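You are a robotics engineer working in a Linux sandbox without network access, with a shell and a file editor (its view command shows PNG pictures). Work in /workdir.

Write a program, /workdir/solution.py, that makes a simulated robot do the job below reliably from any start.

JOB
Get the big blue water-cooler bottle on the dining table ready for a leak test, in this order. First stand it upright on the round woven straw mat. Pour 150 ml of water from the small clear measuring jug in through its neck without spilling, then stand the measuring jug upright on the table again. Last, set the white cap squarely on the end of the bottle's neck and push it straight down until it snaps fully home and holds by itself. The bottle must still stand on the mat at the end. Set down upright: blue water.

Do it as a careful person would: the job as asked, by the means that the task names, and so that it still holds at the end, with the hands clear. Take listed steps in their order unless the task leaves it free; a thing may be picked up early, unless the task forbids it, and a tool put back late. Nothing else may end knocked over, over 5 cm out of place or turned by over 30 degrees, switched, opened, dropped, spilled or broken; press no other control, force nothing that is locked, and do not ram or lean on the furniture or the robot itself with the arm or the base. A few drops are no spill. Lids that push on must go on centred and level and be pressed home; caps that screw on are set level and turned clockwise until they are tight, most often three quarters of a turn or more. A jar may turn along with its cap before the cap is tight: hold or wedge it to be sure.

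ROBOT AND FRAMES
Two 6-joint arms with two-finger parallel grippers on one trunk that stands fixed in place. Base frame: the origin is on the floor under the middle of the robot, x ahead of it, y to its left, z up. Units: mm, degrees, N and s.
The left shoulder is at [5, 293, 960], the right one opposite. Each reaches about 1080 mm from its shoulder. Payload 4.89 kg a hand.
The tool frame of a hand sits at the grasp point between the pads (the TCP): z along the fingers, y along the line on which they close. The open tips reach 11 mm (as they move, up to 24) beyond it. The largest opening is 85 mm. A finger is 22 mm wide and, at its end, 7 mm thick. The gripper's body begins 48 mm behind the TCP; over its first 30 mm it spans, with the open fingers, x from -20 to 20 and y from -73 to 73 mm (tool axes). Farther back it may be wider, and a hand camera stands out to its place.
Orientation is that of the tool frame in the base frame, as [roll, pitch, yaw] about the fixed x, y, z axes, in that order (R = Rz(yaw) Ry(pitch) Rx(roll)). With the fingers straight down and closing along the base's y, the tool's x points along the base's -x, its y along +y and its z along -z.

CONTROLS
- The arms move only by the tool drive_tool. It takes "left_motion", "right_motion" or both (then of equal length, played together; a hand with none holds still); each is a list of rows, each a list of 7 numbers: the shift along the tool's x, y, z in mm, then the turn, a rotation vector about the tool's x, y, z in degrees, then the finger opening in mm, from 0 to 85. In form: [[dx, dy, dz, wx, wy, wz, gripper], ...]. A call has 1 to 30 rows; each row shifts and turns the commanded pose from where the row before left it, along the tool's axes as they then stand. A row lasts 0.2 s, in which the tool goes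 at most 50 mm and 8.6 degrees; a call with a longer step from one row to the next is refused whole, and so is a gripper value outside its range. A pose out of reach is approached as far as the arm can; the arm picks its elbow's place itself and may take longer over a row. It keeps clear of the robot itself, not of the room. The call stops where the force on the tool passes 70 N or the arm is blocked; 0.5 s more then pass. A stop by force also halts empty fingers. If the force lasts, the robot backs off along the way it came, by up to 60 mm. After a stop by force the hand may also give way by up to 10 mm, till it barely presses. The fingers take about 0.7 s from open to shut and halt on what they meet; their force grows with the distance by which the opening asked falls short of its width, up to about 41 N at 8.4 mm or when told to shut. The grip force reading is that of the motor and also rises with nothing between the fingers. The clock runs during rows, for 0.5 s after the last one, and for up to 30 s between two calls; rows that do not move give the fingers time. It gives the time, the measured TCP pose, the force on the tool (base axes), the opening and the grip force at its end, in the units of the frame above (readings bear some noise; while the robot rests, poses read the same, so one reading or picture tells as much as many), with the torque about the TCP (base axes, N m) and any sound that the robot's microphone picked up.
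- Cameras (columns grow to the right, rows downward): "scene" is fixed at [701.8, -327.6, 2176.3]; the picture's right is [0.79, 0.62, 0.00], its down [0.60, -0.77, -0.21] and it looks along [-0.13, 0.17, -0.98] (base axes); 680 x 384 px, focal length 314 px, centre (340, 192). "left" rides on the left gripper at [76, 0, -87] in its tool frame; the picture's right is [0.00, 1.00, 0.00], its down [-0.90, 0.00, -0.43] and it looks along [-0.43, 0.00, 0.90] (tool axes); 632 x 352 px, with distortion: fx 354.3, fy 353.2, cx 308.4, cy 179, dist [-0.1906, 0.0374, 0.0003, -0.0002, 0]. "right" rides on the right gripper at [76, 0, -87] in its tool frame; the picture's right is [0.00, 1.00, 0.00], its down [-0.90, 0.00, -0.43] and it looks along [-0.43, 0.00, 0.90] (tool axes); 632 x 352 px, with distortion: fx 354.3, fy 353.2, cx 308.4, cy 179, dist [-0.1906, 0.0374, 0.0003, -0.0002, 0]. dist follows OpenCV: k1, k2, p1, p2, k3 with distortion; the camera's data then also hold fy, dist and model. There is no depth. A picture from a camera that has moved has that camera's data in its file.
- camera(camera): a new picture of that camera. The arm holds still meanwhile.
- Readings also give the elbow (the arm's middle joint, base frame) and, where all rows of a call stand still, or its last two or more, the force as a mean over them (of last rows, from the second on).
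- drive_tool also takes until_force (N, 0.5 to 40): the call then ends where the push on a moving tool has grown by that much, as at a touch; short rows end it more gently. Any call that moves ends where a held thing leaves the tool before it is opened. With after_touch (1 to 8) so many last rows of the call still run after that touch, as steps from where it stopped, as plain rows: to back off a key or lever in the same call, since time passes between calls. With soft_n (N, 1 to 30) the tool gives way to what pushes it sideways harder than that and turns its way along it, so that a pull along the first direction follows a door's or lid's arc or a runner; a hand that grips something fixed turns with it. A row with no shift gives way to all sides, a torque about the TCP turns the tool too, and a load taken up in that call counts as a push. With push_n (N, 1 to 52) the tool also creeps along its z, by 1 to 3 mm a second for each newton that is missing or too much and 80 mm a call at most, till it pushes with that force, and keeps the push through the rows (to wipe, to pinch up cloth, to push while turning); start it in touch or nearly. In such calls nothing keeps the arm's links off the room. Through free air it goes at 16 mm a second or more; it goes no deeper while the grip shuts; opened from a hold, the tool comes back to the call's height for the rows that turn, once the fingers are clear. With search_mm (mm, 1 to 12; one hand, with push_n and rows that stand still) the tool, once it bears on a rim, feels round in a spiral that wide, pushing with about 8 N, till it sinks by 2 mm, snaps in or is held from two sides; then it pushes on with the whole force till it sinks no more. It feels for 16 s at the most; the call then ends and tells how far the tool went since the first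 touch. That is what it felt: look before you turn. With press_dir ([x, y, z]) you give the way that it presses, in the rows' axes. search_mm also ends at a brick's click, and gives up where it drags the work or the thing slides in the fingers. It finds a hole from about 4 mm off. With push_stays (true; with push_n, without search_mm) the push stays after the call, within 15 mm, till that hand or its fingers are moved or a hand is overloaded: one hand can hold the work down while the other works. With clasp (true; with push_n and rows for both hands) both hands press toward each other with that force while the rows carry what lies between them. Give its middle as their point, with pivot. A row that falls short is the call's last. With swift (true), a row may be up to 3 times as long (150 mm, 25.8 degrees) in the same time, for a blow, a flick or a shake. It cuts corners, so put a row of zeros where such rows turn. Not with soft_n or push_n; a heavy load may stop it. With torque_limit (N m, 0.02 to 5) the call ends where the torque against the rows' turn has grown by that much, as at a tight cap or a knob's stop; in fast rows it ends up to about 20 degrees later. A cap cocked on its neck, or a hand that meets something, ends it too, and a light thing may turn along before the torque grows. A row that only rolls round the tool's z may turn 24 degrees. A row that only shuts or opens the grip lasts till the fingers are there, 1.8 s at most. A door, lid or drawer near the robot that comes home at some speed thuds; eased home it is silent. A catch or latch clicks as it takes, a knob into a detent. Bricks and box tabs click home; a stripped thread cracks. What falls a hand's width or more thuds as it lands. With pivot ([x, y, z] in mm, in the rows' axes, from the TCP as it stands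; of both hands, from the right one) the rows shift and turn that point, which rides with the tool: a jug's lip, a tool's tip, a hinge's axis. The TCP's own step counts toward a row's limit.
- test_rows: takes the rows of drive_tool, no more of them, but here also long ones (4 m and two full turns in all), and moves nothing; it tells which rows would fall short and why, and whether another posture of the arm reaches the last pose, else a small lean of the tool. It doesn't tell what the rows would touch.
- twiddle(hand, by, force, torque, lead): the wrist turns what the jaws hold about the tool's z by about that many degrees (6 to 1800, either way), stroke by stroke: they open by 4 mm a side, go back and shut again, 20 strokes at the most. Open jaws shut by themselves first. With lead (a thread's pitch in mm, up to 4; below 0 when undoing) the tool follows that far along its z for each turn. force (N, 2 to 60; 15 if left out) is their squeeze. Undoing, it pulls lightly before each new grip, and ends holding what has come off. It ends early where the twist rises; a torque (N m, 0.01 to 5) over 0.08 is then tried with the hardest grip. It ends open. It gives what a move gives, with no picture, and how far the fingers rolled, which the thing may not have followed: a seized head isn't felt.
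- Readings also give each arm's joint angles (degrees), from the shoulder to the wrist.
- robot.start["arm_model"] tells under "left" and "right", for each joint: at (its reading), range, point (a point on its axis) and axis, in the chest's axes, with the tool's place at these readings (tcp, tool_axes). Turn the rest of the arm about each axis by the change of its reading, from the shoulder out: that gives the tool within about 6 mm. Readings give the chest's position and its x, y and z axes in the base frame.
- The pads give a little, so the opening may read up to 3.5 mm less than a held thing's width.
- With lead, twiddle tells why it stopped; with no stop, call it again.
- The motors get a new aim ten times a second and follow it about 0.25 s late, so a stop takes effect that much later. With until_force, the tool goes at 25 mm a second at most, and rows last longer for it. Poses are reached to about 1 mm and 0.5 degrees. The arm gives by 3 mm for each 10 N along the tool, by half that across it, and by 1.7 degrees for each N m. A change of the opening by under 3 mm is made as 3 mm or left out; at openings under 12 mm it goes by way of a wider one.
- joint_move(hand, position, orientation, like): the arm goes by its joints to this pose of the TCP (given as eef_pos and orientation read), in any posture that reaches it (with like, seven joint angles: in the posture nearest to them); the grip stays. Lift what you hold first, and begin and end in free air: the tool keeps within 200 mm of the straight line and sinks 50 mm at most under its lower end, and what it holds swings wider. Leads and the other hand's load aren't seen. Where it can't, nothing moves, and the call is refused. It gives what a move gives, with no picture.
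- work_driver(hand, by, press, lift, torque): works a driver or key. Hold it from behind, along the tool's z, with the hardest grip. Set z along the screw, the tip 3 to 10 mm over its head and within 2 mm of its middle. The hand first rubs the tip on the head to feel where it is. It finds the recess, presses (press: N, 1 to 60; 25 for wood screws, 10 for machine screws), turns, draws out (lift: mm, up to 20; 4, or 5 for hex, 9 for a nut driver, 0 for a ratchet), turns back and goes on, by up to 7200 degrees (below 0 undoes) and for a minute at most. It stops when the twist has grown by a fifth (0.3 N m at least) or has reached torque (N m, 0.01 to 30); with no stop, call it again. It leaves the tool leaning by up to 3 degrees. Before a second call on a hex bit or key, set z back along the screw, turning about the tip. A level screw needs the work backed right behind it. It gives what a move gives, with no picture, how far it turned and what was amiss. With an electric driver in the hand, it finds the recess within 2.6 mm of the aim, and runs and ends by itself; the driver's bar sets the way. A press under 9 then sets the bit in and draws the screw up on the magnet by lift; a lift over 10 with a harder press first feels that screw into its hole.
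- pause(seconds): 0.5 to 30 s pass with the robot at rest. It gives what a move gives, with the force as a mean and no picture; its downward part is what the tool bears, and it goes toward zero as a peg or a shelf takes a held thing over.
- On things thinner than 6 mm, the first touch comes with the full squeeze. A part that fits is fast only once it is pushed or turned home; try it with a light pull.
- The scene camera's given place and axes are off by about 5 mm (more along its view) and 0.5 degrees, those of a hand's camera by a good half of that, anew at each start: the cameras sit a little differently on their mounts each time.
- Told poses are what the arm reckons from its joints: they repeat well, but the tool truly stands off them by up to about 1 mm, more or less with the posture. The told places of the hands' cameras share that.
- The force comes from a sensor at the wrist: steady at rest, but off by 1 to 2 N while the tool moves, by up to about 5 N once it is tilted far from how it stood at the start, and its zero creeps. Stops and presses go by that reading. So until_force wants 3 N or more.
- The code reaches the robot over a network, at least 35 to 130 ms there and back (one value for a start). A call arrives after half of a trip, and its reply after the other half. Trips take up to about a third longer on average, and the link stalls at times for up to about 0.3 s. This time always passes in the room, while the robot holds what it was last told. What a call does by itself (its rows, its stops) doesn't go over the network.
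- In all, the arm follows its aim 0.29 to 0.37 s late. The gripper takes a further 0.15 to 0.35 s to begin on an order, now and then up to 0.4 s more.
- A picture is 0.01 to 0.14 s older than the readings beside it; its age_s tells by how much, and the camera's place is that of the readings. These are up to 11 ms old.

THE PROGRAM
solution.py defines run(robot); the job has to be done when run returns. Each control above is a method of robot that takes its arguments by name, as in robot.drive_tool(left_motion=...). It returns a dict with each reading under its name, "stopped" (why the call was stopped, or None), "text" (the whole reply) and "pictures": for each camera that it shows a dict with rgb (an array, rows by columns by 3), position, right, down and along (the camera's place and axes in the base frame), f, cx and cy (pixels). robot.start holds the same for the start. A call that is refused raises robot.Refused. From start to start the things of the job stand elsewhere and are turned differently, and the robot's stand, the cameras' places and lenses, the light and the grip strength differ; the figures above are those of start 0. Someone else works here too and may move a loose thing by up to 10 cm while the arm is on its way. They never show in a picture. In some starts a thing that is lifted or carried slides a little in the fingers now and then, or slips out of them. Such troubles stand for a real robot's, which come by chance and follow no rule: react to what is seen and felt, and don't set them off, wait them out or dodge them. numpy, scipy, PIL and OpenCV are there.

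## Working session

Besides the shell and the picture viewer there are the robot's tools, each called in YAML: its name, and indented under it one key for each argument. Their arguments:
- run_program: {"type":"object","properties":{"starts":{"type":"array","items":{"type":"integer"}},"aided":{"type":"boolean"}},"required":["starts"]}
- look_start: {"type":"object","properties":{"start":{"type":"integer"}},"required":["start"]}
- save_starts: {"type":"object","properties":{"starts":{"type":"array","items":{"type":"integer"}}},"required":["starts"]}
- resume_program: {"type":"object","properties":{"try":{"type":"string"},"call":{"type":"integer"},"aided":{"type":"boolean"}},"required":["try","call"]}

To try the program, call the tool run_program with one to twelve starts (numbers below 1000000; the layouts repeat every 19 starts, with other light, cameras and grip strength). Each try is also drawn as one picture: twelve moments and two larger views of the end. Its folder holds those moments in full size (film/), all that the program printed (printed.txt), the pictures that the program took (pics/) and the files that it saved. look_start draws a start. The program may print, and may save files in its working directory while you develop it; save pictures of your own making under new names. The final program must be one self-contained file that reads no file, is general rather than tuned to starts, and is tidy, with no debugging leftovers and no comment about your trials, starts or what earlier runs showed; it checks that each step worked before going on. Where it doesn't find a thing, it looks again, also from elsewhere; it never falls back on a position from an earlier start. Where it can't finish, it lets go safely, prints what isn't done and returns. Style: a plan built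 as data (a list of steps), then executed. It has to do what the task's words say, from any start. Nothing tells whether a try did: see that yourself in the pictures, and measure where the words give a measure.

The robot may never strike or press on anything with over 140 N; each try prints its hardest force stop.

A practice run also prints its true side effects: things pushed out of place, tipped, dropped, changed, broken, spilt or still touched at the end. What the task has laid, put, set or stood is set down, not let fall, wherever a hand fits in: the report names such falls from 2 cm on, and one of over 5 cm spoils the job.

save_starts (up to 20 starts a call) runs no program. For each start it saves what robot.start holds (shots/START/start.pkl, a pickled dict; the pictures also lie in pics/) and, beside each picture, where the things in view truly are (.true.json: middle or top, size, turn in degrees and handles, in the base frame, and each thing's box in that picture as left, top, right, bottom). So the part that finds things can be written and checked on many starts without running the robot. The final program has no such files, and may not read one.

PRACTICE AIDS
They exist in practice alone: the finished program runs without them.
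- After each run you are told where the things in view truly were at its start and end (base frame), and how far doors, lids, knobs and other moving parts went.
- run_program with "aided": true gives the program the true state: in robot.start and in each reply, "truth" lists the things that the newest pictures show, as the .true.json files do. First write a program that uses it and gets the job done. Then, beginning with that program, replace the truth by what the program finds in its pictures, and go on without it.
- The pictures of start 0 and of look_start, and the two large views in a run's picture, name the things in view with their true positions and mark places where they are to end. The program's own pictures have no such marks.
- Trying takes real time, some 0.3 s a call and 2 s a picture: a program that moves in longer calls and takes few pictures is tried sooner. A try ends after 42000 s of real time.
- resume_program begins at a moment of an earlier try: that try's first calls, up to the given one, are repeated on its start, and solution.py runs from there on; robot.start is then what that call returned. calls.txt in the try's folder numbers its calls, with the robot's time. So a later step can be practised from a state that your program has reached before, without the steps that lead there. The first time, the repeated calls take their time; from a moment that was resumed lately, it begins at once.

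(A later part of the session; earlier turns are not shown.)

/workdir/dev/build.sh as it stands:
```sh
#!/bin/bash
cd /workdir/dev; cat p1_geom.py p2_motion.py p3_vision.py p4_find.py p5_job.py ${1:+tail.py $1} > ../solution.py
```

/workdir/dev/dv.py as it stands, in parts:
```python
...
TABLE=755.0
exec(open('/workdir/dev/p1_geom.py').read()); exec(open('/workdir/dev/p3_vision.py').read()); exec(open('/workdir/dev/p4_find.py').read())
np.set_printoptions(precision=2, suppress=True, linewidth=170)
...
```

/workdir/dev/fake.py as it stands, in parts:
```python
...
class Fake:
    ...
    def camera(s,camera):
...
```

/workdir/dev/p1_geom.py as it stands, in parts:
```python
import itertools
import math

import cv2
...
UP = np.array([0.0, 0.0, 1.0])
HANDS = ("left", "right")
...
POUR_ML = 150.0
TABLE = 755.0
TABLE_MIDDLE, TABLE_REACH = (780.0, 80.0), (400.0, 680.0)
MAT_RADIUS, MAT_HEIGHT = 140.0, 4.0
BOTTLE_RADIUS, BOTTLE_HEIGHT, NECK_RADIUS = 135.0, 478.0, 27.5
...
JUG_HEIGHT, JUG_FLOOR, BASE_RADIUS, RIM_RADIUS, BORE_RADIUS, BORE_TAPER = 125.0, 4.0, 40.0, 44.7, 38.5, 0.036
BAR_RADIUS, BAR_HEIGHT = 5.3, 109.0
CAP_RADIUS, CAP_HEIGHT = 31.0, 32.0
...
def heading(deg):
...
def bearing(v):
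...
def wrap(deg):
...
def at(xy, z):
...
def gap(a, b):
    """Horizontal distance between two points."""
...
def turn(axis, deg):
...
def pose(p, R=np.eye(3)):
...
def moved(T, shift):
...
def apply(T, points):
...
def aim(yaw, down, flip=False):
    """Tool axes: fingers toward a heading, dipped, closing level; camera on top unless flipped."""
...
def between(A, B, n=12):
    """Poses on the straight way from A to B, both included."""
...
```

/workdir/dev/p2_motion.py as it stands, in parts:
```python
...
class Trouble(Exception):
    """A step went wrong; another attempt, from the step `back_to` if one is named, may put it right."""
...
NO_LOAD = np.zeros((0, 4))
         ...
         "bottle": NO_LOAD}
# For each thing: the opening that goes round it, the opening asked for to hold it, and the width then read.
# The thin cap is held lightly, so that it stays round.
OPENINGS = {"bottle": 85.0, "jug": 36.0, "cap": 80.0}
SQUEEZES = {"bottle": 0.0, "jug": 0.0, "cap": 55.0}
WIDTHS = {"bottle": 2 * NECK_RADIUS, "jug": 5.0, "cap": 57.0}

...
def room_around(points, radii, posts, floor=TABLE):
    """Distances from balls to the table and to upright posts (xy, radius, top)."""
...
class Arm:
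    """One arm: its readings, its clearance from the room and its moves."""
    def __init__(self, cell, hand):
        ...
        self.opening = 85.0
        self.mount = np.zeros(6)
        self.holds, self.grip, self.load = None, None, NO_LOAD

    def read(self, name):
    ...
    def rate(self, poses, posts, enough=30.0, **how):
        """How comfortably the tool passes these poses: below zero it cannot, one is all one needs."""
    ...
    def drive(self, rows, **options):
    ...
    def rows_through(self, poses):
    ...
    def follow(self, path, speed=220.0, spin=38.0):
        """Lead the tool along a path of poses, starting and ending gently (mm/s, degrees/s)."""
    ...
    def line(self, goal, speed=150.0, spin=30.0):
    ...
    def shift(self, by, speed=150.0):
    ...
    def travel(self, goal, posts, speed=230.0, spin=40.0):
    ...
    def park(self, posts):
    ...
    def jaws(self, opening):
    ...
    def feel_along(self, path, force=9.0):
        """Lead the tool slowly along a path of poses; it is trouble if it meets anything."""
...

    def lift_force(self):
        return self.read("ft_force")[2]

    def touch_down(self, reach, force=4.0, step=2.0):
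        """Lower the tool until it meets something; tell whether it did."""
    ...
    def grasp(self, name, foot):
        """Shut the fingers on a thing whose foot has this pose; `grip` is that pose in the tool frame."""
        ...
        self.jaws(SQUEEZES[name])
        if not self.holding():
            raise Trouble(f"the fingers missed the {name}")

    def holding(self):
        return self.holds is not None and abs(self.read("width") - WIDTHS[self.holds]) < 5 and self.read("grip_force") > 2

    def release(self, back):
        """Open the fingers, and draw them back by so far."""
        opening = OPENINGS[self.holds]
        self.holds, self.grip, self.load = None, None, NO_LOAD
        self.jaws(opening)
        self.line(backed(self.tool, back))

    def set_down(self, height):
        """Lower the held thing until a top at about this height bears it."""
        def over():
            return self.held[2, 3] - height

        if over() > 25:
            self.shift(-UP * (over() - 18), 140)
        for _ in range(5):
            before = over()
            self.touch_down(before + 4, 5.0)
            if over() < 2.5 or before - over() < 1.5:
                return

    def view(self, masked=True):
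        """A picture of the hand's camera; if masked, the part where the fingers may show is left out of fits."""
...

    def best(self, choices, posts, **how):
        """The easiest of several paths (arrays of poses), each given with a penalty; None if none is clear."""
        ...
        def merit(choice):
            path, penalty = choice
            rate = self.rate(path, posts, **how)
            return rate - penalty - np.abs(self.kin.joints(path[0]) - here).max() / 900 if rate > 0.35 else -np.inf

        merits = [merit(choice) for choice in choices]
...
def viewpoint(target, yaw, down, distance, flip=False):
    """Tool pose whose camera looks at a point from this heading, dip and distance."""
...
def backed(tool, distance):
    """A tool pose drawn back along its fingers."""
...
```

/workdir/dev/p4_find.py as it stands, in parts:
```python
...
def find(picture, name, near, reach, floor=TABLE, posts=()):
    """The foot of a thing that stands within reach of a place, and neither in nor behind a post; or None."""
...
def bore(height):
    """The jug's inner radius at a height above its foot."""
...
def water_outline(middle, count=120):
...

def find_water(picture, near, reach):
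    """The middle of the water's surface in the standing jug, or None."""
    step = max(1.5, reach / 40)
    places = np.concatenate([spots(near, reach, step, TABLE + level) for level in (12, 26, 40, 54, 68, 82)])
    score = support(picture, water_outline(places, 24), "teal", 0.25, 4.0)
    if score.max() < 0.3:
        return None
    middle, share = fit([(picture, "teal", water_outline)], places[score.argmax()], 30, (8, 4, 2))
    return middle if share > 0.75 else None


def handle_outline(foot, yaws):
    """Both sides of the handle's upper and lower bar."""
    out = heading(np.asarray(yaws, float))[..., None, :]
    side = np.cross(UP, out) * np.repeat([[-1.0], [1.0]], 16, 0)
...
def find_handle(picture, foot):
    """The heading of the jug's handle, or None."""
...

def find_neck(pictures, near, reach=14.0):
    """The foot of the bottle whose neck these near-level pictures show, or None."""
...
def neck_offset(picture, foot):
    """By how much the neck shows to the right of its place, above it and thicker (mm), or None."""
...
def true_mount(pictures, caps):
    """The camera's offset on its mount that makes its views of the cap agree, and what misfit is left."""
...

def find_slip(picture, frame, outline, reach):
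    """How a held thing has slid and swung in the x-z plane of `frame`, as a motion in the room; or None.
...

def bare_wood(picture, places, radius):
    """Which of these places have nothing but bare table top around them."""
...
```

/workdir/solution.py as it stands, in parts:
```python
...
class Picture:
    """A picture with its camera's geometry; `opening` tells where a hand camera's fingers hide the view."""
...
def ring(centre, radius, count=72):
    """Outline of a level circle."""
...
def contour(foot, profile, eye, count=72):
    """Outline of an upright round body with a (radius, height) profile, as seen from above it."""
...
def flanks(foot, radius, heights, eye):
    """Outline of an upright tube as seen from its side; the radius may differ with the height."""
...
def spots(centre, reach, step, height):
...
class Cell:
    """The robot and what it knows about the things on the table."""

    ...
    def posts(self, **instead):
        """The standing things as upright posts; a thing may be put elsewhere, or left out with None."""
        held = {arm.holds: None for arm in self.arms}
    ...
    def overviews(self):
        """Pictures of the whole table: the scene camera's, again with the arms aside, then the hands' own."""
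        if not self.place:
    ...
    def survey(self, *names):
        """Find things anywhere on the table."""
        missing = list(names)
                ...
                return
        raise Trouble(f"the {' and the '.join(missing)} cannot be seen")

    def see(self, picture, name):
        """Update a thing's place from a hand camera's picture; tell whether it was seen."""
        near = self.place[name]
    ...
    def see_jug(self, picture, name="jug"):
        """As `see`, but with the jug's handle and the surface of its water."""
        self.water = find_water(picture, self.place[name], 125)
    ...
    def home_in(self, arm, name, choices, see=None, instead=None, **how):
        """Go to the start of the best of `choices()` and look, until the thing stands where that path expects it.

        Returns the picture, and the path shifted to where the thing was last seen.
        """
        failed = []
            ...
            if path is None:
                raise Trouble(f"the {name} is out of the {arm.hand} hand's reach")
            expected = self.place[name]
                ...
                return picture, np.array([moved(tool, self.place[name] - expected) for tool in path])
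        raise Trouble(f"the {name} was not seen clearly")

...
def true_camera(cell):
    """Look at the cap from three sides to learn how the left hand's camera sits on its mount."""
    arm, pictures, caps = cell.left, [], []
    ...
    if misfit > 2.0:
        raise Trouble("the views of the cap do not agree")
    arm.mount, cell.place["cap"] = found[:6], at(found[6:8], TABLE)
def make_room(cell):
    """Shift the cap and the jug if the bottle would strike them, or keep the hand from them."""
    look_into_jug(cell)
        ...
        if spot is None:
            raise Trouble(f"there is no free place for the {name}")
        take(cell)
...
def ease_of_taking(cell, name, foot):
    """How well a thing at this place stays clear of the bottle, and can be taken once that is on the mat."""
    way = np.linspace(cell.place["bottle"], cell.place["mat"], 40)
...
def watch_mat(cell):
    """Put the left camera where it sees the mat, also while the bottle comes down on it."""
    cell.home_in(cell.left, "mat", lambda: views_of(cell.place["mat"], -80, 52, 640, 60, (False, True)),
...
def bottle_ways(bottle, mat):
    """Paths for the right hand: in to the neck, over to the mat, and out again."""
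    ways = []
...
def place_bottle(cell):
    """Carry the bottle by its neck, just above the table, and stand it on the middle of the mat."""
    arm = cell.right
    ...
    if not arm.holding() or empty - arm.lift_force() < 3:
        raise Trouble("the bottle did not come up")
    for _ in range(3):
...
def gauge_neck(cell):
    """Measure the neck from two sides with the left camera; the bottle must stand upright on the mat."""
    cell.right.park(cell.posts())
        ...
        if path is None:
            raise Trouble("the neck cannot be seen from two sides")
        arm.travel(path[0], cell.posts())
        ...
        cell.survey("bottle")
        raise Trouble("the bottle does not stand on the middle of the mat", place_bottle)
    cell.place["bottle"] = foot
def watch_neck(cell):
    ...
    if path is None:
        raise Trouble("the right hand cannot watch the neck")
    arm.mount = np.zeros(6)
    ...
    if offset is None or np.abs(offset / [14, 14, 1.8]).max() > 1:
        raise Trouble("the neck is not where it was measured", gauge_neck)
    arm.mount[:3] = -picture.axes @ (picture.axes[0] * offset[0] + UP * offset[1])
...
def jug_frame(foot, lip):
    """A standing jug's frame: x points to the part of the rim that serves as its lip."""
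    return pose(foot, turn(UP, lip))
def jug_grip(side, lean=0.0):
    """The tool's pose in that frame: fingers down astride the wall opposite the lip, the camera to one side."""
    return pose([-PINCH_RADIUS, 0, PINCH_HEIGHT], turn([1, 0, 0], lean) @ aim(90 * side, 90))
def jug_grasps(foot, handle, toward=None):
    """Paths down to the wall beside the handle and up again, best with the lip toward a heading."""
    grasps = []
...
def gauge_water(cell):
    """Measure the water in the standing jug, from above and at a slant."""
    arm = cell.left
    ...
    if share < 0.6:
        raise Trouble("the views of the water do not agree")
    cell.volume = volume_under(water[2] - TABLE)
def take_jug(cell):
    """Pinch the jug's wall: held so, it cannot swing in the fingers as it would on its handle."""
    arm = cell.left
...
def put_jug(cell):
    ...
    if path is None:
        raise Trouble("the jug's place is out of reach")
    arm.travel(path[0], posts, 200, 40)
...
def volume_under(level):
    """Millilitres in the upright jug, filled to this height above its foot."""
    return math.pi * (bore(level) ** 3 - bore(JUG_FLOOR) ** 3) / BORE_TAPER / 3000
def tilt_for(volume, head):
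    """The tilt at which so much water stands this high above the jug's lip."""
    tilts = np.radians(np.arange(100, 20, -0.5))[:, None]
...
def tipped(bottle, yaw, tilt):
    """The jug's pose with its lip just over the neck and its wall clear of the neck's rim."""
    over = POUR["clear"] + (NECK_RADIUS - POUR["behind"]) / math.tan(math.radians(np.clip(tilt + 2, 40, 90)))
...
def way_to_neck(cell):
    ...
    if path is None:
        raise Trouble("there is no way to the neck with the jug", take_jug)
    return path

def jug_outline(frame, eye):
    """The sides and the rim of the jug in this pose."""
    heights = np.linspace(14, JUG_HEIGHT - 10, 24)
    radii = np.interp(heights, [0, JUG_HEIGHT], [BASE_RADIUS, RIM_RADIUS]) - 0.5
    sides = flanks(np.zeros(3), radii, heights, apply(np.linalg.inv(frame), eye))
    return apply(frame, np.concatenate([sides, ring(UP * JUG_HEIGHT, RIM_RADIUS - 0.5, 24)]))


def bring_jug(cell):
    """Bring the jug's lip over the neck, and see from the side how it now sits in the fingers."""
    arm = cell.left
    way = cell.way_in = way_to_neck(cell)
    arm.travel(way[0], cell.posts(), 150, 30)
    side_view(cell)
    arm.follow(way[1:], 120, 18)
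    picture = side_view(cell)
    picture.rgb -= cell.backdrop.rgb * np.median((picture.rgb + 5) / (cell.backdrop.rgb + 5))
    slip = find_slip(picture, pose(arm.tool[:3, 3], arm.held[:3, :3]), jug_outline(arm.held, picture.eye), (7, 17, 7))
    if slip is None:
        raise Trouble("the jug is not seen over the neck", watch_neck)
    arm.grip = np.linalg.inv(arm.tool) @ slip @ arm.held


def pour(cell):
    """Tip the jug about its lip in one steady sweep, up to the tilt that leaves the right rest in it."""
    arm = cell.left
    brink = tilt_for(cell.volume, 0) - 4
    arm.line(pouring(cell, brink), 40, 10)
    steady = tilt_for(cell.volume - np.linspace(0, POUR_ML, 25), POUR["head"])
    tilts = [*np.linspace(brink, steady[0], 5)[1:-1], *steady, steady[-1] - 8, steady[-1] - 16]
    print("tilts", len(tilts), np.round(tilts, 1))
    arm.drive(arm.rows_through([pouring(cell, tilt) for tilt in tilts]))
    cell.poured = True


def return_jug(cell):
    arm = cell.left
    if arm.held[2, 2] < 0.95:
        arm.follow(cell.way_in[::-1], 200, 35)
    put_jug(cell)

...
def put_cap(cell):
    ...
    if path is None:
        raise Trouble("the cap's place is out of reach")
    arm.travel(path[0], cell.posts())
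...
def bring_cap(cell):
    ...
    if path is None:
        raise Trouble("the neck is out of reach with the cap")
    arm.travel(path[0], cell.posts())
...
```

```bash
cd /workdir; cp -r dev dev_old; python3 - <<'E'
def sub(s, old, new):
    assert s.count(old) == 1, (s.count(old), old)
    return s.replace(old, new)
def cut(s, a, b, new):
    i = s.index(a); j = s.index(b, i) if b else len(s)
    return s[:i] + new + s[j:]

# ---------------- p1
s = open('dev/p1_geom.py').read()
s = sub(s, 'import itertools\nimport math\n', '''"""Get a water-cooler bottle ready for a leak test: stand it on the mat, pour 150 ml in, press its cap on.

The right hand carries the bottle and then watches its neck; the left hand handles the jug and the cap.
Things are found by fitting their outlines to the pictures. PLAN, at the end, lists the steps.
"""
import collections
import itertools
import math
''')
open('dev/p1_geom.py', 'w').write(s)

# ---------------- p2
s = open('dev/p2_motion.py').read()
s = sub(s, '''the opening asked for to hold it, and the width then read.''', '''the opening asked for to hold it, and the widths then read.''')
s = sub(s, '''WIDTHS = {"bottle": 2 * NECK_RADIUS, "jug": 5.0, "cap": 57.0}''', '''WIDTHS = {"bottle": (49.0, 60.0), "jug": (1.2, 9.0), "cap": (52.0, 64.0)}''')
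s = sub(s, '''        self.mount = np.zeros(6)
''', '''        self.mount = np.zeros(6)
        self.shunned = []
''')
s = sub(s, '''    def lift_force(self):
        return self.read("ft_force")[2]

''', '''    def push_down(self, force, rows, **options):
        down = self.tool[:3, :3].T @ -UP
        self.drive([[0, 0, 0, 0, 0, 0, self.opening]] * rows, push_n=force, press_dir=down.tolist(), **options)

''')
s = sub(s, '''        return self.holds is not None and abs(self.read("width") - WIDTHS[self.holds]) < 5 and self.read("grip_force") > 2
''', '''        least, most = WIDTHS[self.holds]
        return least < self.read("width") < most and self.read("grip_force") > 1.5

    def check_hold(self):
        if not self.holding():
            raise Trouble(f"the {self.holds} is not between the fingers")
''')
s = sub(s, '''        if not self.holding():
            raise Trouble(f"the fingers missed the {name}")
''', '''        self.check_hold()
''')
s = cut(s, '    def release(self, back):', '    def view(', '''    def release(self, back):
        """Open the fingers, and draw them back by so far."""
        opening = OPENINGS[self.holds]
        self.holds, self.grip, self.load = None, None, NO_LOAD
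        self.jaws(opening)
        self.line(backed(self.tool, back), 200)

    def set_down(self, height):
        """Lower the held thing until a top at about this height bears it."""
        def over():
            return self.held[2, 3] - height

        if over() > 40:
            self.shift(-UP * (over() - 26), 180)
        for _ in range(5):
            before = over()
            self.touch_down(max(before, 0) + 5, 5.0, 3.0)
            if over() < 3.5 or before - over() < 1.5:
                return

''')
s = sub(s, '''    def touch_down(self, reach, force=4.0, step=2.0):''', '''    def touch_down(self, reach, force, step):''')
s = sub(s, '''    def best(self, choices, posts, **how):''', '''    def shun(self):
        """Remember that the view from here was of no use, so that the next one is taken from elsewhere."""
        self.shunned.append(self.tool)

    def best(self, choices, posts, **how):''')
s = sub(s, '''            rate = self.rate(path, posts, **how)
''', '''            rate = self.rate(path, posts, **how)
            penalty += any(np.allclose(path[0, :3], tool[:3], atol=[0.25, 0.25, 0.25, 60]) for tool in self.shunned)
''')
open('dev/p2_motion.py', 'w').write(s)

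# ---------------- p4
s = open('dev/p4_find.py').read()
s = cut(s, 'def find_water(', 'def handle_outline', '''def find_water(picture, near, reach):
    """The middle of the water's surface in the standing jug, or None."""
    found = []
    for level in (14, 34, 54):
        places = spots(near, reach, 3.0, TABLE + level)
        score = support(picture, water_outline(places, 24), "teal", 0.25, 4.0)
        if score.max() > 0.35:
            middle, share = fit([(picture, "teal", water_outline)], places[score.argmax()], 30, (8, 4, 2))
            if share > 0.7 and JUG_FLOOR < middle[2] - TABLE < 85:
                found.append((share, middle))
    return max(found, key=lambda one: one[0])[1] if found else None


''')
s = cut(s, 'def find_slip(', 'def bare_wood', '''def jug_outline(frame, eye):
    """The sides and the rim of the jug in this pose."""
    heights = np.linspace(14, JUG_HEIGHT - 10, 24)
    radii = np.interp(heights, [0, JUG_HEIGHT], [BASE_RADIUS, RIM_RADIUS]) - 0.5
    sides = flanks(np.zeros(3), radii, heights, apply(np.linalg.inv(frame), eye))
    return apply(frame, np.concatenate([sides, ring(UP * JUG_HEIGHT, RIM_RADIUS - 0.5, 24)]))


def squeezed(frame, width):
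    """The frame of the cap, which gives to this width along its y axis."""
    return frame @ np.diag([1, min(width / (2 * CAP_RADIUS), 1), 1, 1])


def cap_outline(frame, eye):
    """The cap in this pose, as seen from its side and a little above."""
    eye = apply(np.linalg.inv(frame), eye)
    ends = contour(np.zeros(3), [(CAP_RADIUS, 0), (CAP_RADIUS, CAP_HEIGHT)], eye, 48)
    return apply(frame, np.concatenate([ends, flanks(np.zeros(3), CAP_RADIUS, np.linspace(3, CAP_HEIGHT - 3, 10), eye)]))


def find_motion(picture, tint, outline, pivot, axes, reach):
    """How a thing has moved from where its outline is expected, as a motion in the room; or None.

    It may have slid along the first two of `axes`, and swung about the third at `pivot`, by up to `reach`.
    """
    def motions(amounts):
        T = np.tile(np.eye(4), (len(amounts), 1, 1))
        T[:, :3, :3] = Rotation.from_rotvec(amounts[:, 2:] * axes[2], degrees=True).as_matrix()
        T[:, :3, 3] = pivot - T[:, :3, :3] @ pivot + amounts[:, :2] @ np.array(axes[:2])
        return T

    def posed(amounts):
        return np.array([apply(T, outline) for T in motions(amounts)])

    grid = np.array(list(itertools.product(*[np.linspace(-r, r, n) for r, n in zip(reach, (13, 15, 7))])))
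    outlines = posed(grid)
    score = alignment(picture, outlines, 2.0)
    if tint:
        score = (score + support(picture, outlines, tint, 0.3, 3.0)) / 2
    best = np.argmax(score - 0.03 * np.linalg.norm(grid / reach, axis=1))
    amounts, share = fit([(picture, tint, lambda p: posed(p[None])[0])], grid[best], np.array(reach) / 2, (4, 3, 2))
    return motions(amounts[None])[0] if score[best] > 0.25 and share > 0.45 else None


''')
open('dev/p4_find.py', 'w').write(s)
E
cat > dev/p5_job.py <<'E'


# ---------------------------------------------------------------- the work place

# Each standing thing as a stack of upright posts: radius and height.
POSTS = {"bottle": [(BOTTLE_RADIUS, 352), (103, 385), (38, 420), (NECK_RADIUS + 1, BOTTLE_HEIGHT + 1)],
         "jug": [(RIM_RADIUS + 1, JUG_HEIGHT)], "cap": [(CAP_RADIUS, CAP_HEIGHT)], "mat": []}
# The floor for clearances where the fingers have to come close to the table.
GRASP_FLOOR = TABLE - 22


class Cell:
    """The robot and what it knows about the things on the table."""

    def __init__(self, robot):
        self.robot, self.state = robot, dict(robot.start)
        self.arms = self.left, self.right = [Arm(self, hand) for hand in HANDS]
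        self.place = {}                         # the foot of each thing
        self.handle = self.lip = None           # headings of the jug's handle, and of its lip when it was taken
        self.water = None                       # the middle of the water's surface in the jug
        self.volume = self.rest = None          # ml in the jug, and ml that are to stay in it
        self.pour_yaw = self.way_in = None      # the heading of the pour, and the left tool's path to it
        self.lookout = self.backdrop = None     # the right tool's pose beside the neck, and its empty view
        self.snapped = False

    def note(self, reply):
        self.state.update(reply)
        self.snapped |= any(line.startswith("heard") and "snap" in line for line in reply["text"].splitlines())
        return reply

    @property
    def neck(self):
        """The middle of the end of the bottle's neck."""
        return self.place["bottle"] + UP * BOTTLE_HEIGHT

    def scene(self):
        return Picture(self.robot.camera(camera="scene")["pictures"]["scene"])

    def posts(self, **instead):
        """The standing things as upright posts; a thing may be put elsewhere, or left out with None."""
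        held = {arm.holds: None for arm in self.arms}
        posts = []
        for name, foot in {**self.place, **held, **instead}.items():
            if foot is not None:
                posts += [(foot, radius, foot[2] + top) for radius, top in POSTS[name]]
                if name == "jug":
                    grip = foot if self.handle is None else foot + heading(self.handle) * 70
                    posts.append((grip, 90 if self.handle is None else 18, TABLE + BAR_HEIGHT + 6))
        return posts

    def overviews(self):
        """Pictures of the whole table: the scene camera's, again with the arms aside, then the hands' own."""
        if not self.place:
            yield self.scene()
        for arm in self.arms:
            arm.park(self.posts())
            yield self.scene()
        for arm, y in ((self.left, 400), (self.right, -250), (self.left, 100)):
            arm.travel(viewpoint([720, y, TABLE], 0, 80, 720), self.posts())
            yield arm.view()
            arm.park(self.posts())

    def survey(self, *names):
        """Find things anywhere on the table."""
        missing = list(names)
        for picture in self.overviews():
            for name in list(missing):
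                others = self.posts(**dict.fromkeys(missing)) if name in ("cap", "jug") else ()
                foot = find(picture, name, TABLE_MIDDLE, TABLE_REACH, posts=others)
                if foot is not None:
                    self.place[name] = foot
                    missing.remove(name)
            if not missing:
                return
        raise Trouble(f"the {' and the '.join(missing)} cannot be seen")

    def see(self, picture, name):
        """Update a thing's place from a hand camera's picture; tell whether it was seen."""
        near = self.place[name]
        foot = find(picture, name, near, 125, near[2])
        if foot is not None:
            self.place[name] = foot
        return foot is not None

    def see_jug(self, picture, name):
        """As `see`, but with the jug's handle and the surface of its water."""
        self.water = find_water(picture, self.place[name], 125)
        if self.water is not None:
            self.place[name] = at(self.water, TABLE)
        elif not self.see(picture, name):
            return False
        handle = find_handle(picture, self.place[name])
        if handle is not None:
            self.handle = handle
        return handle is not None

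    def home_in(self, arm, name, choices, see=None, instead=None, **how):
        """Go to the start of the best of `choices()` and look, until the thing stands where that path expects it.

        Returns the picture, and the path shifted to where the thing was last seen.
        """
        for attempt in range(6):
            path = arm.best(choices(), self.posts(**(instead or {})), **how)
            if path is None:
                raise Trouble(f"the {name} is out of the {arm.hand} hand's reach")
            expected = self.place[name]
            arm.travel(path[0], self.posts())
            picture = arm.view()
            if not (see or self.see)(picture, name):
                arm.shun()
                if attempt % 2:
                    self.survey(name)
            elif gap(expected, self.place[name]) < 30:
                return picture, np.array([moved(tool, self.place[name] - expected) for tool in path])
        raise Trouble(f"the {name} was not seen clearly")

    def reach_for(self, arm, name, choices, see=None):
        """Bring the open fingers up to a thing; returns the path that was chosen for taking it."""
        arm.opening = OPENINGS[name]
        return self.home_in(arm, name, choices, see, {name: None}, floor=GRASP_FLOOR)[1]


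def views_of(target, yaw, downs, distance, leeway=180, flips=(False,)):
    """One-pose paths that look at a point: the nearer to this heading and to the first of the dips, the better."""
    return [(viewpoint(target, yaw + off, down, distance, flip)[None], abs(off) / leeway / 3 + rank / 6)
            for rank, down in enumerate(downs) for off in np.linspace(-leeway, leeway, 13) for flip in flips]


# ---------------------------------------------------------------- getting ready

def find_things(cell):
    cell.survey("bottle", "mat", "cap", "jug")


def true_camera(cell):
    """Look at the cap from three sides to learn how the left hand's camera sits on its mount."""
    arm, pictures, caps = cell.left, [], []
    for yaw, downs in ((85, (62, 80, 100, 118)), (0, (90, 70, 110)), (-85, (62, 80, 100))):
        picture, _ = cell.home_in(arm, "cap", lambda: views_of(cell.place["cap"] + UP * CAP_HEIGHT, yaw, downs, 215, 36))
        pictures.append(picture)
        caps.append(cell.place["cap"])
    found, misfit = true_mount(pictures, caps)
    if misfit > 2.0:
        raise Trouble("the views of the cap do not agree")
    arm.mount, cell.place["cap"] = found[:6], at(found[6:8], TABLE)


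def ease_of_taking(cell, name, foot):
    """How well a thing at this place stays clear of the bottle, and can be taken once that is on the mat."""
    way = np.linspace(cell.place["bottle"], cell.place["mat"], 40)
    own = cell.posts(**{**dict.fromkeys(cell.place), name: foot})
    if min(gap(xy, centre) - radius for xy, radius, _ in own for centre in way) < BOTTLE_RADIUS + 15:
        return 0.0
    choices = cap_grasps(foot) if name == "cap" else jug_grasps(foot, cell.handle)
    posts = cell.posts(**{name: None, "bottle": cell.place["mat"]})
    return max(cell.left.rate(path, posts, opening=OPENINGS[name], alone=True, floor=GRASP_FLOOR) for path, _ in choices)


def free_place(cell, name, size):
    """The nearest bare spot on the table from which a thing of this radius is easily taken."""
    cell.left.park(cell.posts())
    places = spots(cell.place[name], 450, 30, TABLE)
    places = places[bare_wood(cell.scene(), places, size) & (np.abs(places[:, :2] - TABLE_MIDDLE) < TABLE_REACH).all(1)]
    others = cell.posts(**{name: None}) + [(cell.place["mat"], MAT_RADIUS + 50, np.inf)]
    for place in sorted(places, key=lambda place: gap(place, cell.place[name])):
        if room_around(place + UP * size, size, others) >= 0 and ease_of_taking(cell, name, place) > 0.9:
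            return place
    raise Trouble(f"there is no free place for the {name}")


def make_room(cell):
    """Shift the cap and the jug if the bottle would strike them, or keep the hand from them."""
    look_into_jug(cell)
    watch_mat(cell)
    for name, take, put, size, least in (("cap", take_cap, put_cap, 60, 0.7), ("jug", take_jug, put_jug, 100, 0.38)):
        if ease_of_taking(cell, name, cell.place[name]) < least:
            spot = free_place(cell, name, size)
            take(cell)
            cell.place[name] = spot
            put(cell)


# ---------------------------------------------------------------- the bottle

NECK_GRIP_HEIGHT, CARRY_HEIGHT = BOTTLE_HEIGHT - 25, 32.0
# How far off the mat's middle the bottle may stand.
ON_MAT = 18.0


def watch_mat(cell):
    """Put the left camera where it sees the mat, also while the bottle comes down on it."""
    cell.home_in(cell.left, "mat", lambda: views_of(cell.place["mat"], -80, [52], 640, 60, (False, True)),
                 instead={"bottle": cell.place["mat"]}, enough=90.0)


def bottle_ways(bottle, mat):
    """Paths for the right hand: in to the neck, over to the mat, and out again."""
    ways = []
    for yaw, swing in itertools.product(range(10, 110, 10), range(-15, 61, 15)):
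        start = pose(bottle + UP * NECK_GRIP_HEIGHT, aim(yaw, 40))
        end = pose(mat + UP * (NECK_GRIP_HEIGHT + MAT_HEIGHT), aim(yaw + swing, 40))
        ways.append((np.array([backed(start, 110), *between(start, end, 4), backed(end, 110)]), abs(swing) / 400))
    return ways


def place_bottle(cell):
    """Carry the bottle by its neck, just above the table, and stand it on the middle of the mat."""
    arm = cell.right
    watch_mat(cell)
    path = cell.reach_for(arm, "bottle", lambda: bottle_ways(cell.place["bottle"], cell.place["mat"]))
    arm.feel_along(path[:2])
    arm.grasp("bottle", pose(cell.place["bottle"]))
    unladen = arm.read("ft_force")[2]
    arm.shift(UP * CARRY_HEIGHT, 45)
    arm.check_hold()
    if unladen - arm.read("ft_force")[2] < 3:
        raise Trouble("the bottle did not come up")
    cell.see(cell.left.view(), "mat")
    for _ in range(3):
        goal = cell.place["mat"]
        arm.line(pose(goal + UP * (NECK_GRIP_HEIGHT + CARRY_HEIGHT), path[-1, :3, :3]), 110, 15)
        arm.check_hold()
        if not cell.see(cell.left.view(), "mat") or gap(goal, cell.place["mat"]) < 10:
            break
    put_bottle(cell, TABLE + MAT_HEIGHT)
    cell.see(cell.left.view(), "mat")


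def put_bottle(cell, height=TABLE):
    arm = cell.right
    arm.set_down(height)
    cell.place["bottle"] = at(arm.held[:3, 3], height)
    arm.release(110)


def off_mat(cell):
    return gap(cell.place["bottle"], cell.place["mat"]) > ON_MAT


def gauge_neck(cell):
    """Measure the neck from two sides with the left camera; the bottle must stand upright on the mat."""
    cell.right.park(cell.posts())
    arm, foot = cell.left, at(cell.place["bottle"], TABLE + MAT_HEIGHT)
    along = bearing(foot - arm.kin.base)
    pictures, tools = [], []
    for yaw in (along - 80, along):
        path = arm.best(views_of(foot + UP * (BOTTLE_HEIGHT - 20), yaw, [18], 225, 24, (True, False)), cell.posts())
        if path is None:
            raise Trouble("the neck cannot be seen from two sides")
        arm.travel(path[0], cell.posts())
        pictures.append(arm.view())
        tools.append(arm.tool)
    foot = find_neck(pictures, foot)
    if foot is None:
        arm.shunned += tools
        cell.survey("bottle")
        raise Trouble("the neck is not seen over the mat")
    cell.place["bottle"] = foot
    if off_mat(cell):
        raise Trouble("the bottle does not stand on the middle of the mat")


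def watch_neck(cell):
    """Choose the heading of the pour, and put the right camera where it sees that from the side."""
    arm, foot = cell.right, cell.place["bottle"]
    toward = bearing(cell.left.kin.base - foot)

    def merit(off):
        sweep = np.array([tipped(cell.neck, toward + off, tilt) for tilt in (50, 65, 88)])
        rates = [cell.left.rate(sweep @ jug_grip(side), cell.posts(), 10.0, opening=5, alone=True) for side in (-1, 1)]
        return min(rates) - abs(off) / 150

    cell.pour_yaw = toward + max(range(-30, 31, 10), key=merit)
    middle = cell.neck + UP * 45 - heading(cell.pour_yaw) * 25
    path = arm.best([view for flip, lift in ((False, -35), (True, 35))
                     for view in views_of(middle + UP * lift, cell.pour_yaw - 90, [14], 320, 18, (flip,))], cell.posts())
    if path is None:
        raise Trouble("the right hand cannot watch the neck")
    arm.mount = np.zeros(6)
    arm.travel(path[0], cell.posts())
    picture = arm.view()
    offset = neck_offset(picture, foot)
    if offset is None or np.abs(offset / [14, 14, 1.8]).max() > 1:
        arm.shun()
        raise Trouble("the neck is not where it was measured")
    arm.mount[:3] = -picture.axes @ (picture.axes[0] * offset[0] + UP * offset[1])
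    cell.lookout, cell.backdrop = path[0], picture


def side_view(cell):
    """The right camera's picture from beside the neck."""
    arm = cell.right
    if np.linalg.norm((arm.tool - cell.lookout)[:3, 3]) > 10:
        arm.travel(cell.lookout, cell.posts())
    return arm.view()


def neck_view(cell):
    """A side view, which must show the neck where it was measured."""
    picture = side_view(cell)
    offset = neck_offset(picture, cell.place["bottle"])
    if offset is None or np.abs(offset[:2]).max() > 2.0:
        raise Trouble("the neck is not where it was measured", gauge_neck)
    return picture


# ---------------------------------------------------------------- the jug

PINCH_RADIUS, PINCH_HEIGHT = 42.5, 107.0


def jug_frame(foot, lip):
    """A standing jug's frame: x points to the part of the rim that serves as its lip."""
    return pose(foot, turn(UP, lip))


def jug_grip(side, lean=0.0):
    """The tool's pose in that frame: fingers down astride the wall opposite the lip, the camera to one side."""
    return pose([-PINCH_RADIUS, 0, PINCH_HEIGHT], turn([1, 0, 0], lean) @ aim(90 * side, 90))


def jug_grasps(foot, handle, toward=None):
    """Paths down to the wall beside the handle and up again, best with the lip toward a heading."""
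    grasps = []
    for off, side, lean in itertools.product((-110, -80, -50, 50, 80, 110), (-1, 1), (0, -18, 18)):
        lip = handle + 180 + off
        tool = jug_frame(foot, lip) @ jug_grip(side, lean)
        penalty = abs(lean) / 50 + abs(off) / 500 + (0 if toward is None else abs(wrap(lip - toward)) / 500)
        grasps.append((np.array([backed(tool, 70), tool, moved(tool, UP * 130)]), penalty))
    return grasps


def look_into_jug(cell):
    arm = cell.left
    arm.opening = 85.0
    return cell.home_in(arm, "jug", lambda: views_of(cell.place["jug"] + UP * JUG_HEIGHT, 0, (90, 84), 250), cell.see_jug)[0]


def gauge_water(cell):
    """Measure the water in the standing jug, from above and at a slant."""
    arm = cell.left
    above = look_into_jug(cell)
    path = None if cell.water is None else arm.best(
        views_of(cell.water + UP * 15, cell.handle + 90, (45, 55, 65), 215), cell.posts())
    if path is None:
        arm.shun()
        raise Trouble("the water in the jug cannot be seen from two sides")
    arm.travel(path[0], cell.posts())
    water, share = fit([(picture, "teal", water_outline) for picture in (above, arm.view())], cell.water, 30, (9, 4, 2))
    if share < 0.55:
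        arm.shun()
        raise Trouble("the views of the water do not agree")
    cell.volume = volume_under(water[2] - TABLE)
    if cell.rest is None and cell.volume < POUR_ML:
        raise Trouble("there is too little water in the jug")


def take_jug(cell):
    """Pinch the jug's wall: held so, it cannot swing in the fingers as it would on its handle."""
    arm, handle = cell.left, cell.handle
    path = cell.reach_for(arm, "jug", lambda: jug_grasps(cell.place["jug"], handle, cell.pour_yaw), cell.see_jug)
    if abs(wrap(cell.handle - handle)) > 15:
        raise Trouble("the jug's handle is not where it was seen")
    arm.feel_along(path[:2])
    cell.lip = bearing(cell.place["jug"] - arm.tool[:3, 3])
    arm.grasp("jug", jug_frame(cell.place["jug"], cell.lip))
    arm.shift(UP * 130, 110)
    arm.check_hold()


def put_jug(cell):
    """Stand the jug upright at its place, turned much as it was."""
    arm, posts = cell.left, cell.posts()
    if arm.held[2, 2] < 0.95:
        passed = np.linalg.norm((cell.way_in - arm.tool)[:, :3, 3], axis=1).argmin()
        arm.follow(cell.way_in[passed::-1], 220, 38)
    stands = [(jug_frame(cell.place["jug"], cell.lip + off) @ np.linalg.inv(arm.grip), abs(off) / 200)
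              for off in range(-180, 180, 15)]
    path = arm.best([(np.array([moved(tool, UP * 130), tool]), penalty) for tool, penalty in stands], posts, floor=TABLE - 70)
    if path is None:
        raise Trouble("the jug's place is out of reach")
    arm.travel(path[0], posts, 220, 40)
    arm.check_hold()
    arm.set_down(TABLE)
    cell.handle += bearing(arm.held[:3, 0]) - cell.lip
    arm.release(70)


# ---------------------------------------------------------------- pouring

LIP = np.array([RIM_RADIUS, 0, JUG_HEIGHT])
# A flow (ml/s) that neither dribbles nor spreads wider than the neck, and the water's height over the lip at it.
FLOW, HEAD = 34.0, 5.5
# The lip's place short of the neck's middle, and the gap between the jug's wall and the neck's rim.
LIP_SHORT, WALL_GAP = 5.0, 4.0
# A shortfall (ml) that is surely more than the error of measuring.
SHORTFALL = 22.0


def volume_under(level):
    """Millilitres in the upright jug, filled to this height above its foot."""
    return math.pi * (bore(level) ** 3 - bore(JUG_FLOOR) ** 3) / BORE_TAPER / 3000


def tilt_for(volume, head):
    """The tilt at which so much water stands this high above the jug's lip."""
    tilts = np.radians(np.arange(100, 20, -0.5))[:, None]
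    slices = np.linspace(JUG_FLOOR, JUG_HEIGHT, 243)
    edge = bore(JUG_HEIGHT) + ((slices - JUG_HEIGHT) * np.cos(tilts) - head) / np.sin(tilts)
    u = np.clip(edge / bore(slices), -1, 1)
    wet = bore(slices) ** 2 * (np.arccos(u) - u * np.sqrt(1 - u * u))
    return np.interp(volume, wet.mean(1) * (JUG_HEIGHT - JUG_FLOOR) / 1000, np.degrees(tilts[:, 0]))


def tipped(neck, yaw, tilt):
    """The jug's pose with its lip just over the neck and its wall clear of the neck's rim."""
    over = WALL_GAP + (NECK_RADIUS - LIP_SHORT) / math.tan(math.radians(np.clip(tilt + 2, 40, 90)))
    R = turn(UP, yaw) @ turn([0, 1, 0], tilt)
    return pose(neck + UP * over - heading(yaw) * LIP_SHORT - R @ LIP, R)


def pouring(cell, tilt, shift=(0, 0, 0)):
    """The left tool's pose for that."""
    return moved(tipped(cell.neck, cell.pour_yaw, tilt), shift) @ np.linalg.inv(cell.left.grip)


def water_owed(cell):
    return cell.rest is None or cell.volume - cell.rest > SHORTFALL


def way_to_neck(cell):
    """From upright beside the bottle, up and over to its neck, tilting well short of pouring."""
    ready, ways = min(tilt_for(cell.volume, 0) - 9, 58), []

    def beside(share, off, out, up):
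        return pouring(cell, ready * share, heading(cell.pour_yaw - off) * out + UP * up)

    for start, off in itertools.product(((90, 190, 70), (70, 230, 0), (45, 290, -130), (35, 310, -210)), (90, 60, 38)):
        way = [beside(0, *start), beside(0.7, off, 170, 40), beside(1, max(off, 70), 85, 24), beside(1, 0, 0, 22)]
        ways.append((np.concatenate([between(a, b, 3)[:-1] for a, b in zip(way, way[1:])] + [way[-1:]]), (90 - off) / 500))
    return cell.left.best(ways, cell.posts(), enough=14.0)


def bring_jug(cell):
    """Bring the jug's lip over the neck, and see from the side how the jug now sits in the fingers."""
    arm = cell.left
    way = way_to_neck(cell)
    if way is None:
        raise Trouble("there is no way to the neck with the jug")
    cell.way_in = way
    arm.travel(way[0], cell.posts(), 150, 30)
    neck_view(cell)
    arm.follow(way[1:], 120, 18)
    arm.check_hold()
    picture, jug = neck_view(cell), arm.held
    picture.rgb -= cell.backdrop.rgb * np.median((picture.rgb + 5) / (cell.backdrop.rgb + 5))
    slip = find_motion(picture, None, jug_outline(jug, picture.eye), arm.tool[:3, 3], jug[:3, [0, 2, 1]].T, (6, 17, 4))
    if slip is None:
        cell.right.shun()
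        raise Trouble("the jug is not seen over the neck", watch_neck)
    slid = apply(slip @ jug, LIP) - apply(jug, LIP)
    if np.linalg.norm(slid) > 13:
        raise Trouble("the jug has slid far in the fingers")
    arm.grip = np.linalg.inv(arm.tool) @ moved(jug, slid)


def pour(cell):
    """Tip the jug about its lip in one steady sweep, up to the tilt that leaves the right rest in it."""
    arm = cell.left
    brink = tilt_for(cell.volume, 0) - 4
    arm.line(pouring(cell, brink), 40, 10)
    arm.check_hold()
    if cell.rest is None:
        cell.rest = cell.volume - POUR_ML
    rows = min(round((cell.volume - cell.rest) / FLOW / 0.2), 24)
    steady = tilt_for(np.linspace(cell.volume, cell.rest, rows + 1), HEAD)
    tilts = [*np.linspace(brink, steady[0], 4)[1:-1], *steady, steady[-1] - 8, steady[-1] - 16]
    stopped = arm.drive(arm.rows_through([pouring(cell, tilt) for tilt in tilts]))["stopped"]
    if stopped:
        raise Trouble(f"the pour was stopped: {stopped}")


def check_amount(cell):
    """The jug must stand on the table again, with as much less water in it as was to be poured."""
    gauge_water(cell)
    print(f"About {POUR_ML + cell.rest - cell.volume:.0f} ml have been poured.")
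    if water_owed(cell):
        raise Trouble("too little was poured", take_jug)


# ---------------------------------------------------------------- the cap

CAP_GRIP_HEIGHT = 24.0
# How far the cap slides down over the neck, and how far shut fingers reach beyond the TCP.
CAP_DEPTH, FINGERTIPS = 28.0, 24.0


def cap_grasps(foot):
    tools = [(pose(foot + UP * CAP_GRIP_HEIGHT, aim(yaw, 45)), abs(yaw) / 300) for yaw in range(-105, 106, 15)]
    return [(np.array([backed(tool, 65), tool, moved(tool, UP * 90)]), penalty) for tool, penalty in tools]


def take_cap(cell):
    arm = cell.left
    path = cell.reach_for(arm, "cap", lambda: cap_grasps(cell.place["cap"]))
    arm.feel_along(path[:2])
    arm.grasp("cap", pose(at(arm.tool[:3, 3], TABLE), turn(UP, bearing(arm.tool[:3, 2]))))
    arm.shift(UP * 90, 150)
    arm.check_hold()


def cap_held_at(cell, foot, yaw):
    """The left tool's pose that holds the cap level with its foot at this point."""
    return pose(foot, turn(UP, yaw)) @ np.linalg.inv(cell.left.grip)


def put_cap(cell):
    arm = cell.left
    tools = [cap_held_at(cell, cell.place["cap"], yaw) for yaw in range(-105, 106, 15)]
    path = arm.best([(np.array([moved(tool, UP * 90), tool, backed(tool, 65)]), 0) for tool in tools], cell.posts(),
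                    load=NO_LOAD, opening=OPENINGS["cap"], floor=GRASP_FLOOR)
    if path is None:
        raise Trouble("the cap's place is out of reach")
    arm.travel(path[0], cell.posts())
    arm.set_down(TABLE)
    arm.release(65)


def bring_cap(cell):
    """Hold the cap level above the neck."""
    arm = cell.left
    tools = [cap_held_at(cell, cell.neck, yaw) for yaw in range(-105, 46, 15)]
    path = arm.best([(np.array([moved(tool, UP * 40), moved(tool, -UP * CAP_DEPTH)]), 0) for tool in tools],
                    cell.posts(bottle=cell.place["bottle"] - UP * 60), load=NO_LOAD, opening=2 * CAP_RADIUS)
    if path is None:
        raise Trouble("the neck is out of reach with the cap")
    arm.travel(path[0], cell.posts())
    arm.check_hold()


def sight_cap(cell):
    """See how the cap sits in the fingers: from the side, and along that line of sight with the hand's own camera."""
    arm = cell.left
    side, own, width = neck_view(cell), arm.view(masked=False), arm.read("width")
    cap = arm.held
    slip = find_motion(side, "pale", cap_outline(squeezed(cap, width), side.eye), arm.tool[:3, 3],
                       (side.axes[0], UP, cap[:3, 1]), (9, 14, 12))
    if slip is None:
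        cell.right.shun()
        raise Trouble("the cap is not seen over the neck", watch_neck)
    cap = slip @ cap
    rim = ring(UP * CAP_HEIGHT, CAP_RADIUS, 120)
    far_rim = apply(squeezed(cap, width), rim[rim[:, 0, 0] > 10])
    slip = find_motion(own, "pale", far_rim, cap[:3, 3], (cap[:3, 1], cap[:3, 0], UP), (5, 10, 0.5))
    if slip is not None:
        sight = np.cross(UP, side.axes[0])
        cap = moved(cap, sight * ((slip @ cap - cap)[:3, 3] @ sight))
    arm.grip = np.linalg.inv(arm.tool) @ cap


def cap_is_on(cell, within):
    """Whether the side view shows the cap level and right down on the neck, to so many mm."""
    picture, foot = side_view(cell), cell.neck - UP * CAP_DEPTH
    motion = find_motion(picture, "pale", cap_outline(pose(foot), picture.eye), foot,
                         (picture.axes[0], UP, np.cross(UP, picture.axes[0])), (9, 14, 9))
    return motion is not None and np.linalg.norm(apply(motion, foot) - foot) < within and motion[2, 2] > 0.996


def seat_cap(cell):
    """Set the cap on the neck's rim, feel round till it slides down over the neck, and let go of it."""
    arm = cell.left
    for aside in ([0, 0, 0], [0, 2.5, 0], [0, -2.5, 0], [2.5, 0, 0]):
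        sight_cap(cell)
        arm.line(cap_held_at(cell, cell.neck + UP * 3 + aside, bearing(arm.held[:3, 0])), 80)
        arm.push_down(6, 2, search_mm=7)
        arm.check_hold()
        if arm.held[2, 3] < cell.neck[2] - CAP_DEPTH + 6:
            cell.place["bottle"] = at(arm.held[:3, 3], TABLE + MAT_HEIGHT)
            arm.release(60)
            return
        arm.shift(UP * (cell.neck[2] + 40 - arm.held[2, 3]), 60)
    raise Trouble("the cap does not go over the neck", gauge_neck)


def press_cap(cell):
    """Push the seated cap straight down with the shut fingertips until it is heard to snap home."""
    arm = cell.left
    if not cap_is_on(cell, 6.0):
        raise Trouble("the cap does not sit squarely on the neck")
    top = cell.neck + UP * (CAP_HEIGHT - CAP_DEPTH + FINGERTIPS)
    tools = [pose(top, aim(yaw, 90)) for yaw in range(-105, 46, 15)]
    path = arm.best([(np.array([moved(tool, UP * 45), tool]), 0) for tool in tools], cell.posts(bottle=None), opening=0)
    if path is None:
        raise Trouble("the cap cannot be pushed from above")
    arm.line(path[0], 150, 40)
    arm.opening = 0.0
    arm.line(moved(path[1], UP * 10), 100)
    if not arm.touch_down(18, 4.0, 3.0):
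        raise Trouble("the fingertips did not meet the cap")
    for force, rows in ((48, 8), (52, 16)):
        arm.push_down(force, rows)
        if cell.snapped:
            break
    arm.shift(UP * 110, 150)
    if not cell.snapped:
        raise Trouble("the cap was not heard to snap")


def check_result(cell):
    if not cap_is_on(cell, 4.5):
        raise Trouble("the cap is not seen home on the upright bottle")


# ---------------------------------------------------------------- the plan

Step = collections.namedtuple("Step", "aim action retry_from wanted", defaults=[lambda cell: True])

PLAN = [
    Step("find the things", find_things, find_things),
    Step("true the left camera", true_camera, true_camera),
    Step("make room for the bottle", make_room, make_room),
    Step("stand the bottle on the mat", place_bottle, place_bottle, off_mat),
    Step("check the bottle on the mat", gauge_neck, place_bottle),
    Step("set a camera beside the neck", watch_neck, gauge_neck),
    Step("measure the water in the jug", gauge_water, gauge_water, water_owed),
    Step("take the jug", take_jug, gauge_water, water_owed),
    Step("bring the jug to the neck", bring_jug, gauge_water, water_owed),
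    Step("pour 150 ml into the bottle", pour, gauge_water, water_owed),
    Step("stand the jug on the table", put_jug, check_amount, lambda cell: cell.left.holds == "jug"),
    Step("check the amount poured", check_amount, check_amount),
    Step("take the cap", take_cap, take_cap),
    Step("bring the cap to the neck", bring_cap, take_cap),
    Step("set the cap on the neck", seat_cap, take_cap),
    Step("press the cap home", press_cap, press_cap),
    Step("check the capped bottle", check_result, press_cap),
]
ATTEMPTS = 5
PUT_DOWN = {"bottle": put_bottle, "jug": put_jug, "cap": put_cap}


def let_go(cell):
    """Put down what the hands hold, or open them and draw back where they have lost it; tell whether they are free."""
    for arm, _ in itertools.product(cell.arms, range(3)):
        try:
            if arm.holds and arm.holding():
                PUT_DOWN[arm.holds](cell)
            elif arm.holds:
                name, below = arm.holds, at(arm.held[:3, 3], TABLE)
                arm.release(110 if name == "bottle" else 70)
                if name == "bottle" or below[2] + 100 > arm.tool[2, 3] - 250:
                    cell.place[name] = below
        except (Trouble, cell.robot.Refused) as trouble:
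            print(f"Trouble in letting go: {trouble}.")
    return not any(arm.holds for arm in cell.arms)


def run(robot):
    cell, actions = Cell(robot), [step.action for step in PLAN]
    setbacks, index = collections.Counter(), 0
    while index < len(PLAN):
        step = PLAN[index]
        try:
            if step.wanted(cell):
                step.action(cell)
            index += 1
        except (Trouble, robot.Refused) as trouble:
            print(f"Could not {step.aim}: {trouble}.")
            setbacks[step.aim] += 1
            if not let_go(cell) or setbacks[step.aim] == ATTEMPTS:
                print("Not done: " + "; ".join(later.aim for later in PLAN[index:]) + ".")
                return
            index = actions.index(getattr(trouble, "back_to", None) or step.retry_from)
    print("The bottle stands on the mat, filled and capped.")
E
dev/build.sh; python3 -c "import solution"; wc -l solution.py; awk 'length>130' solution.py | wc -l
```

```text
1454 solution.py
0
```

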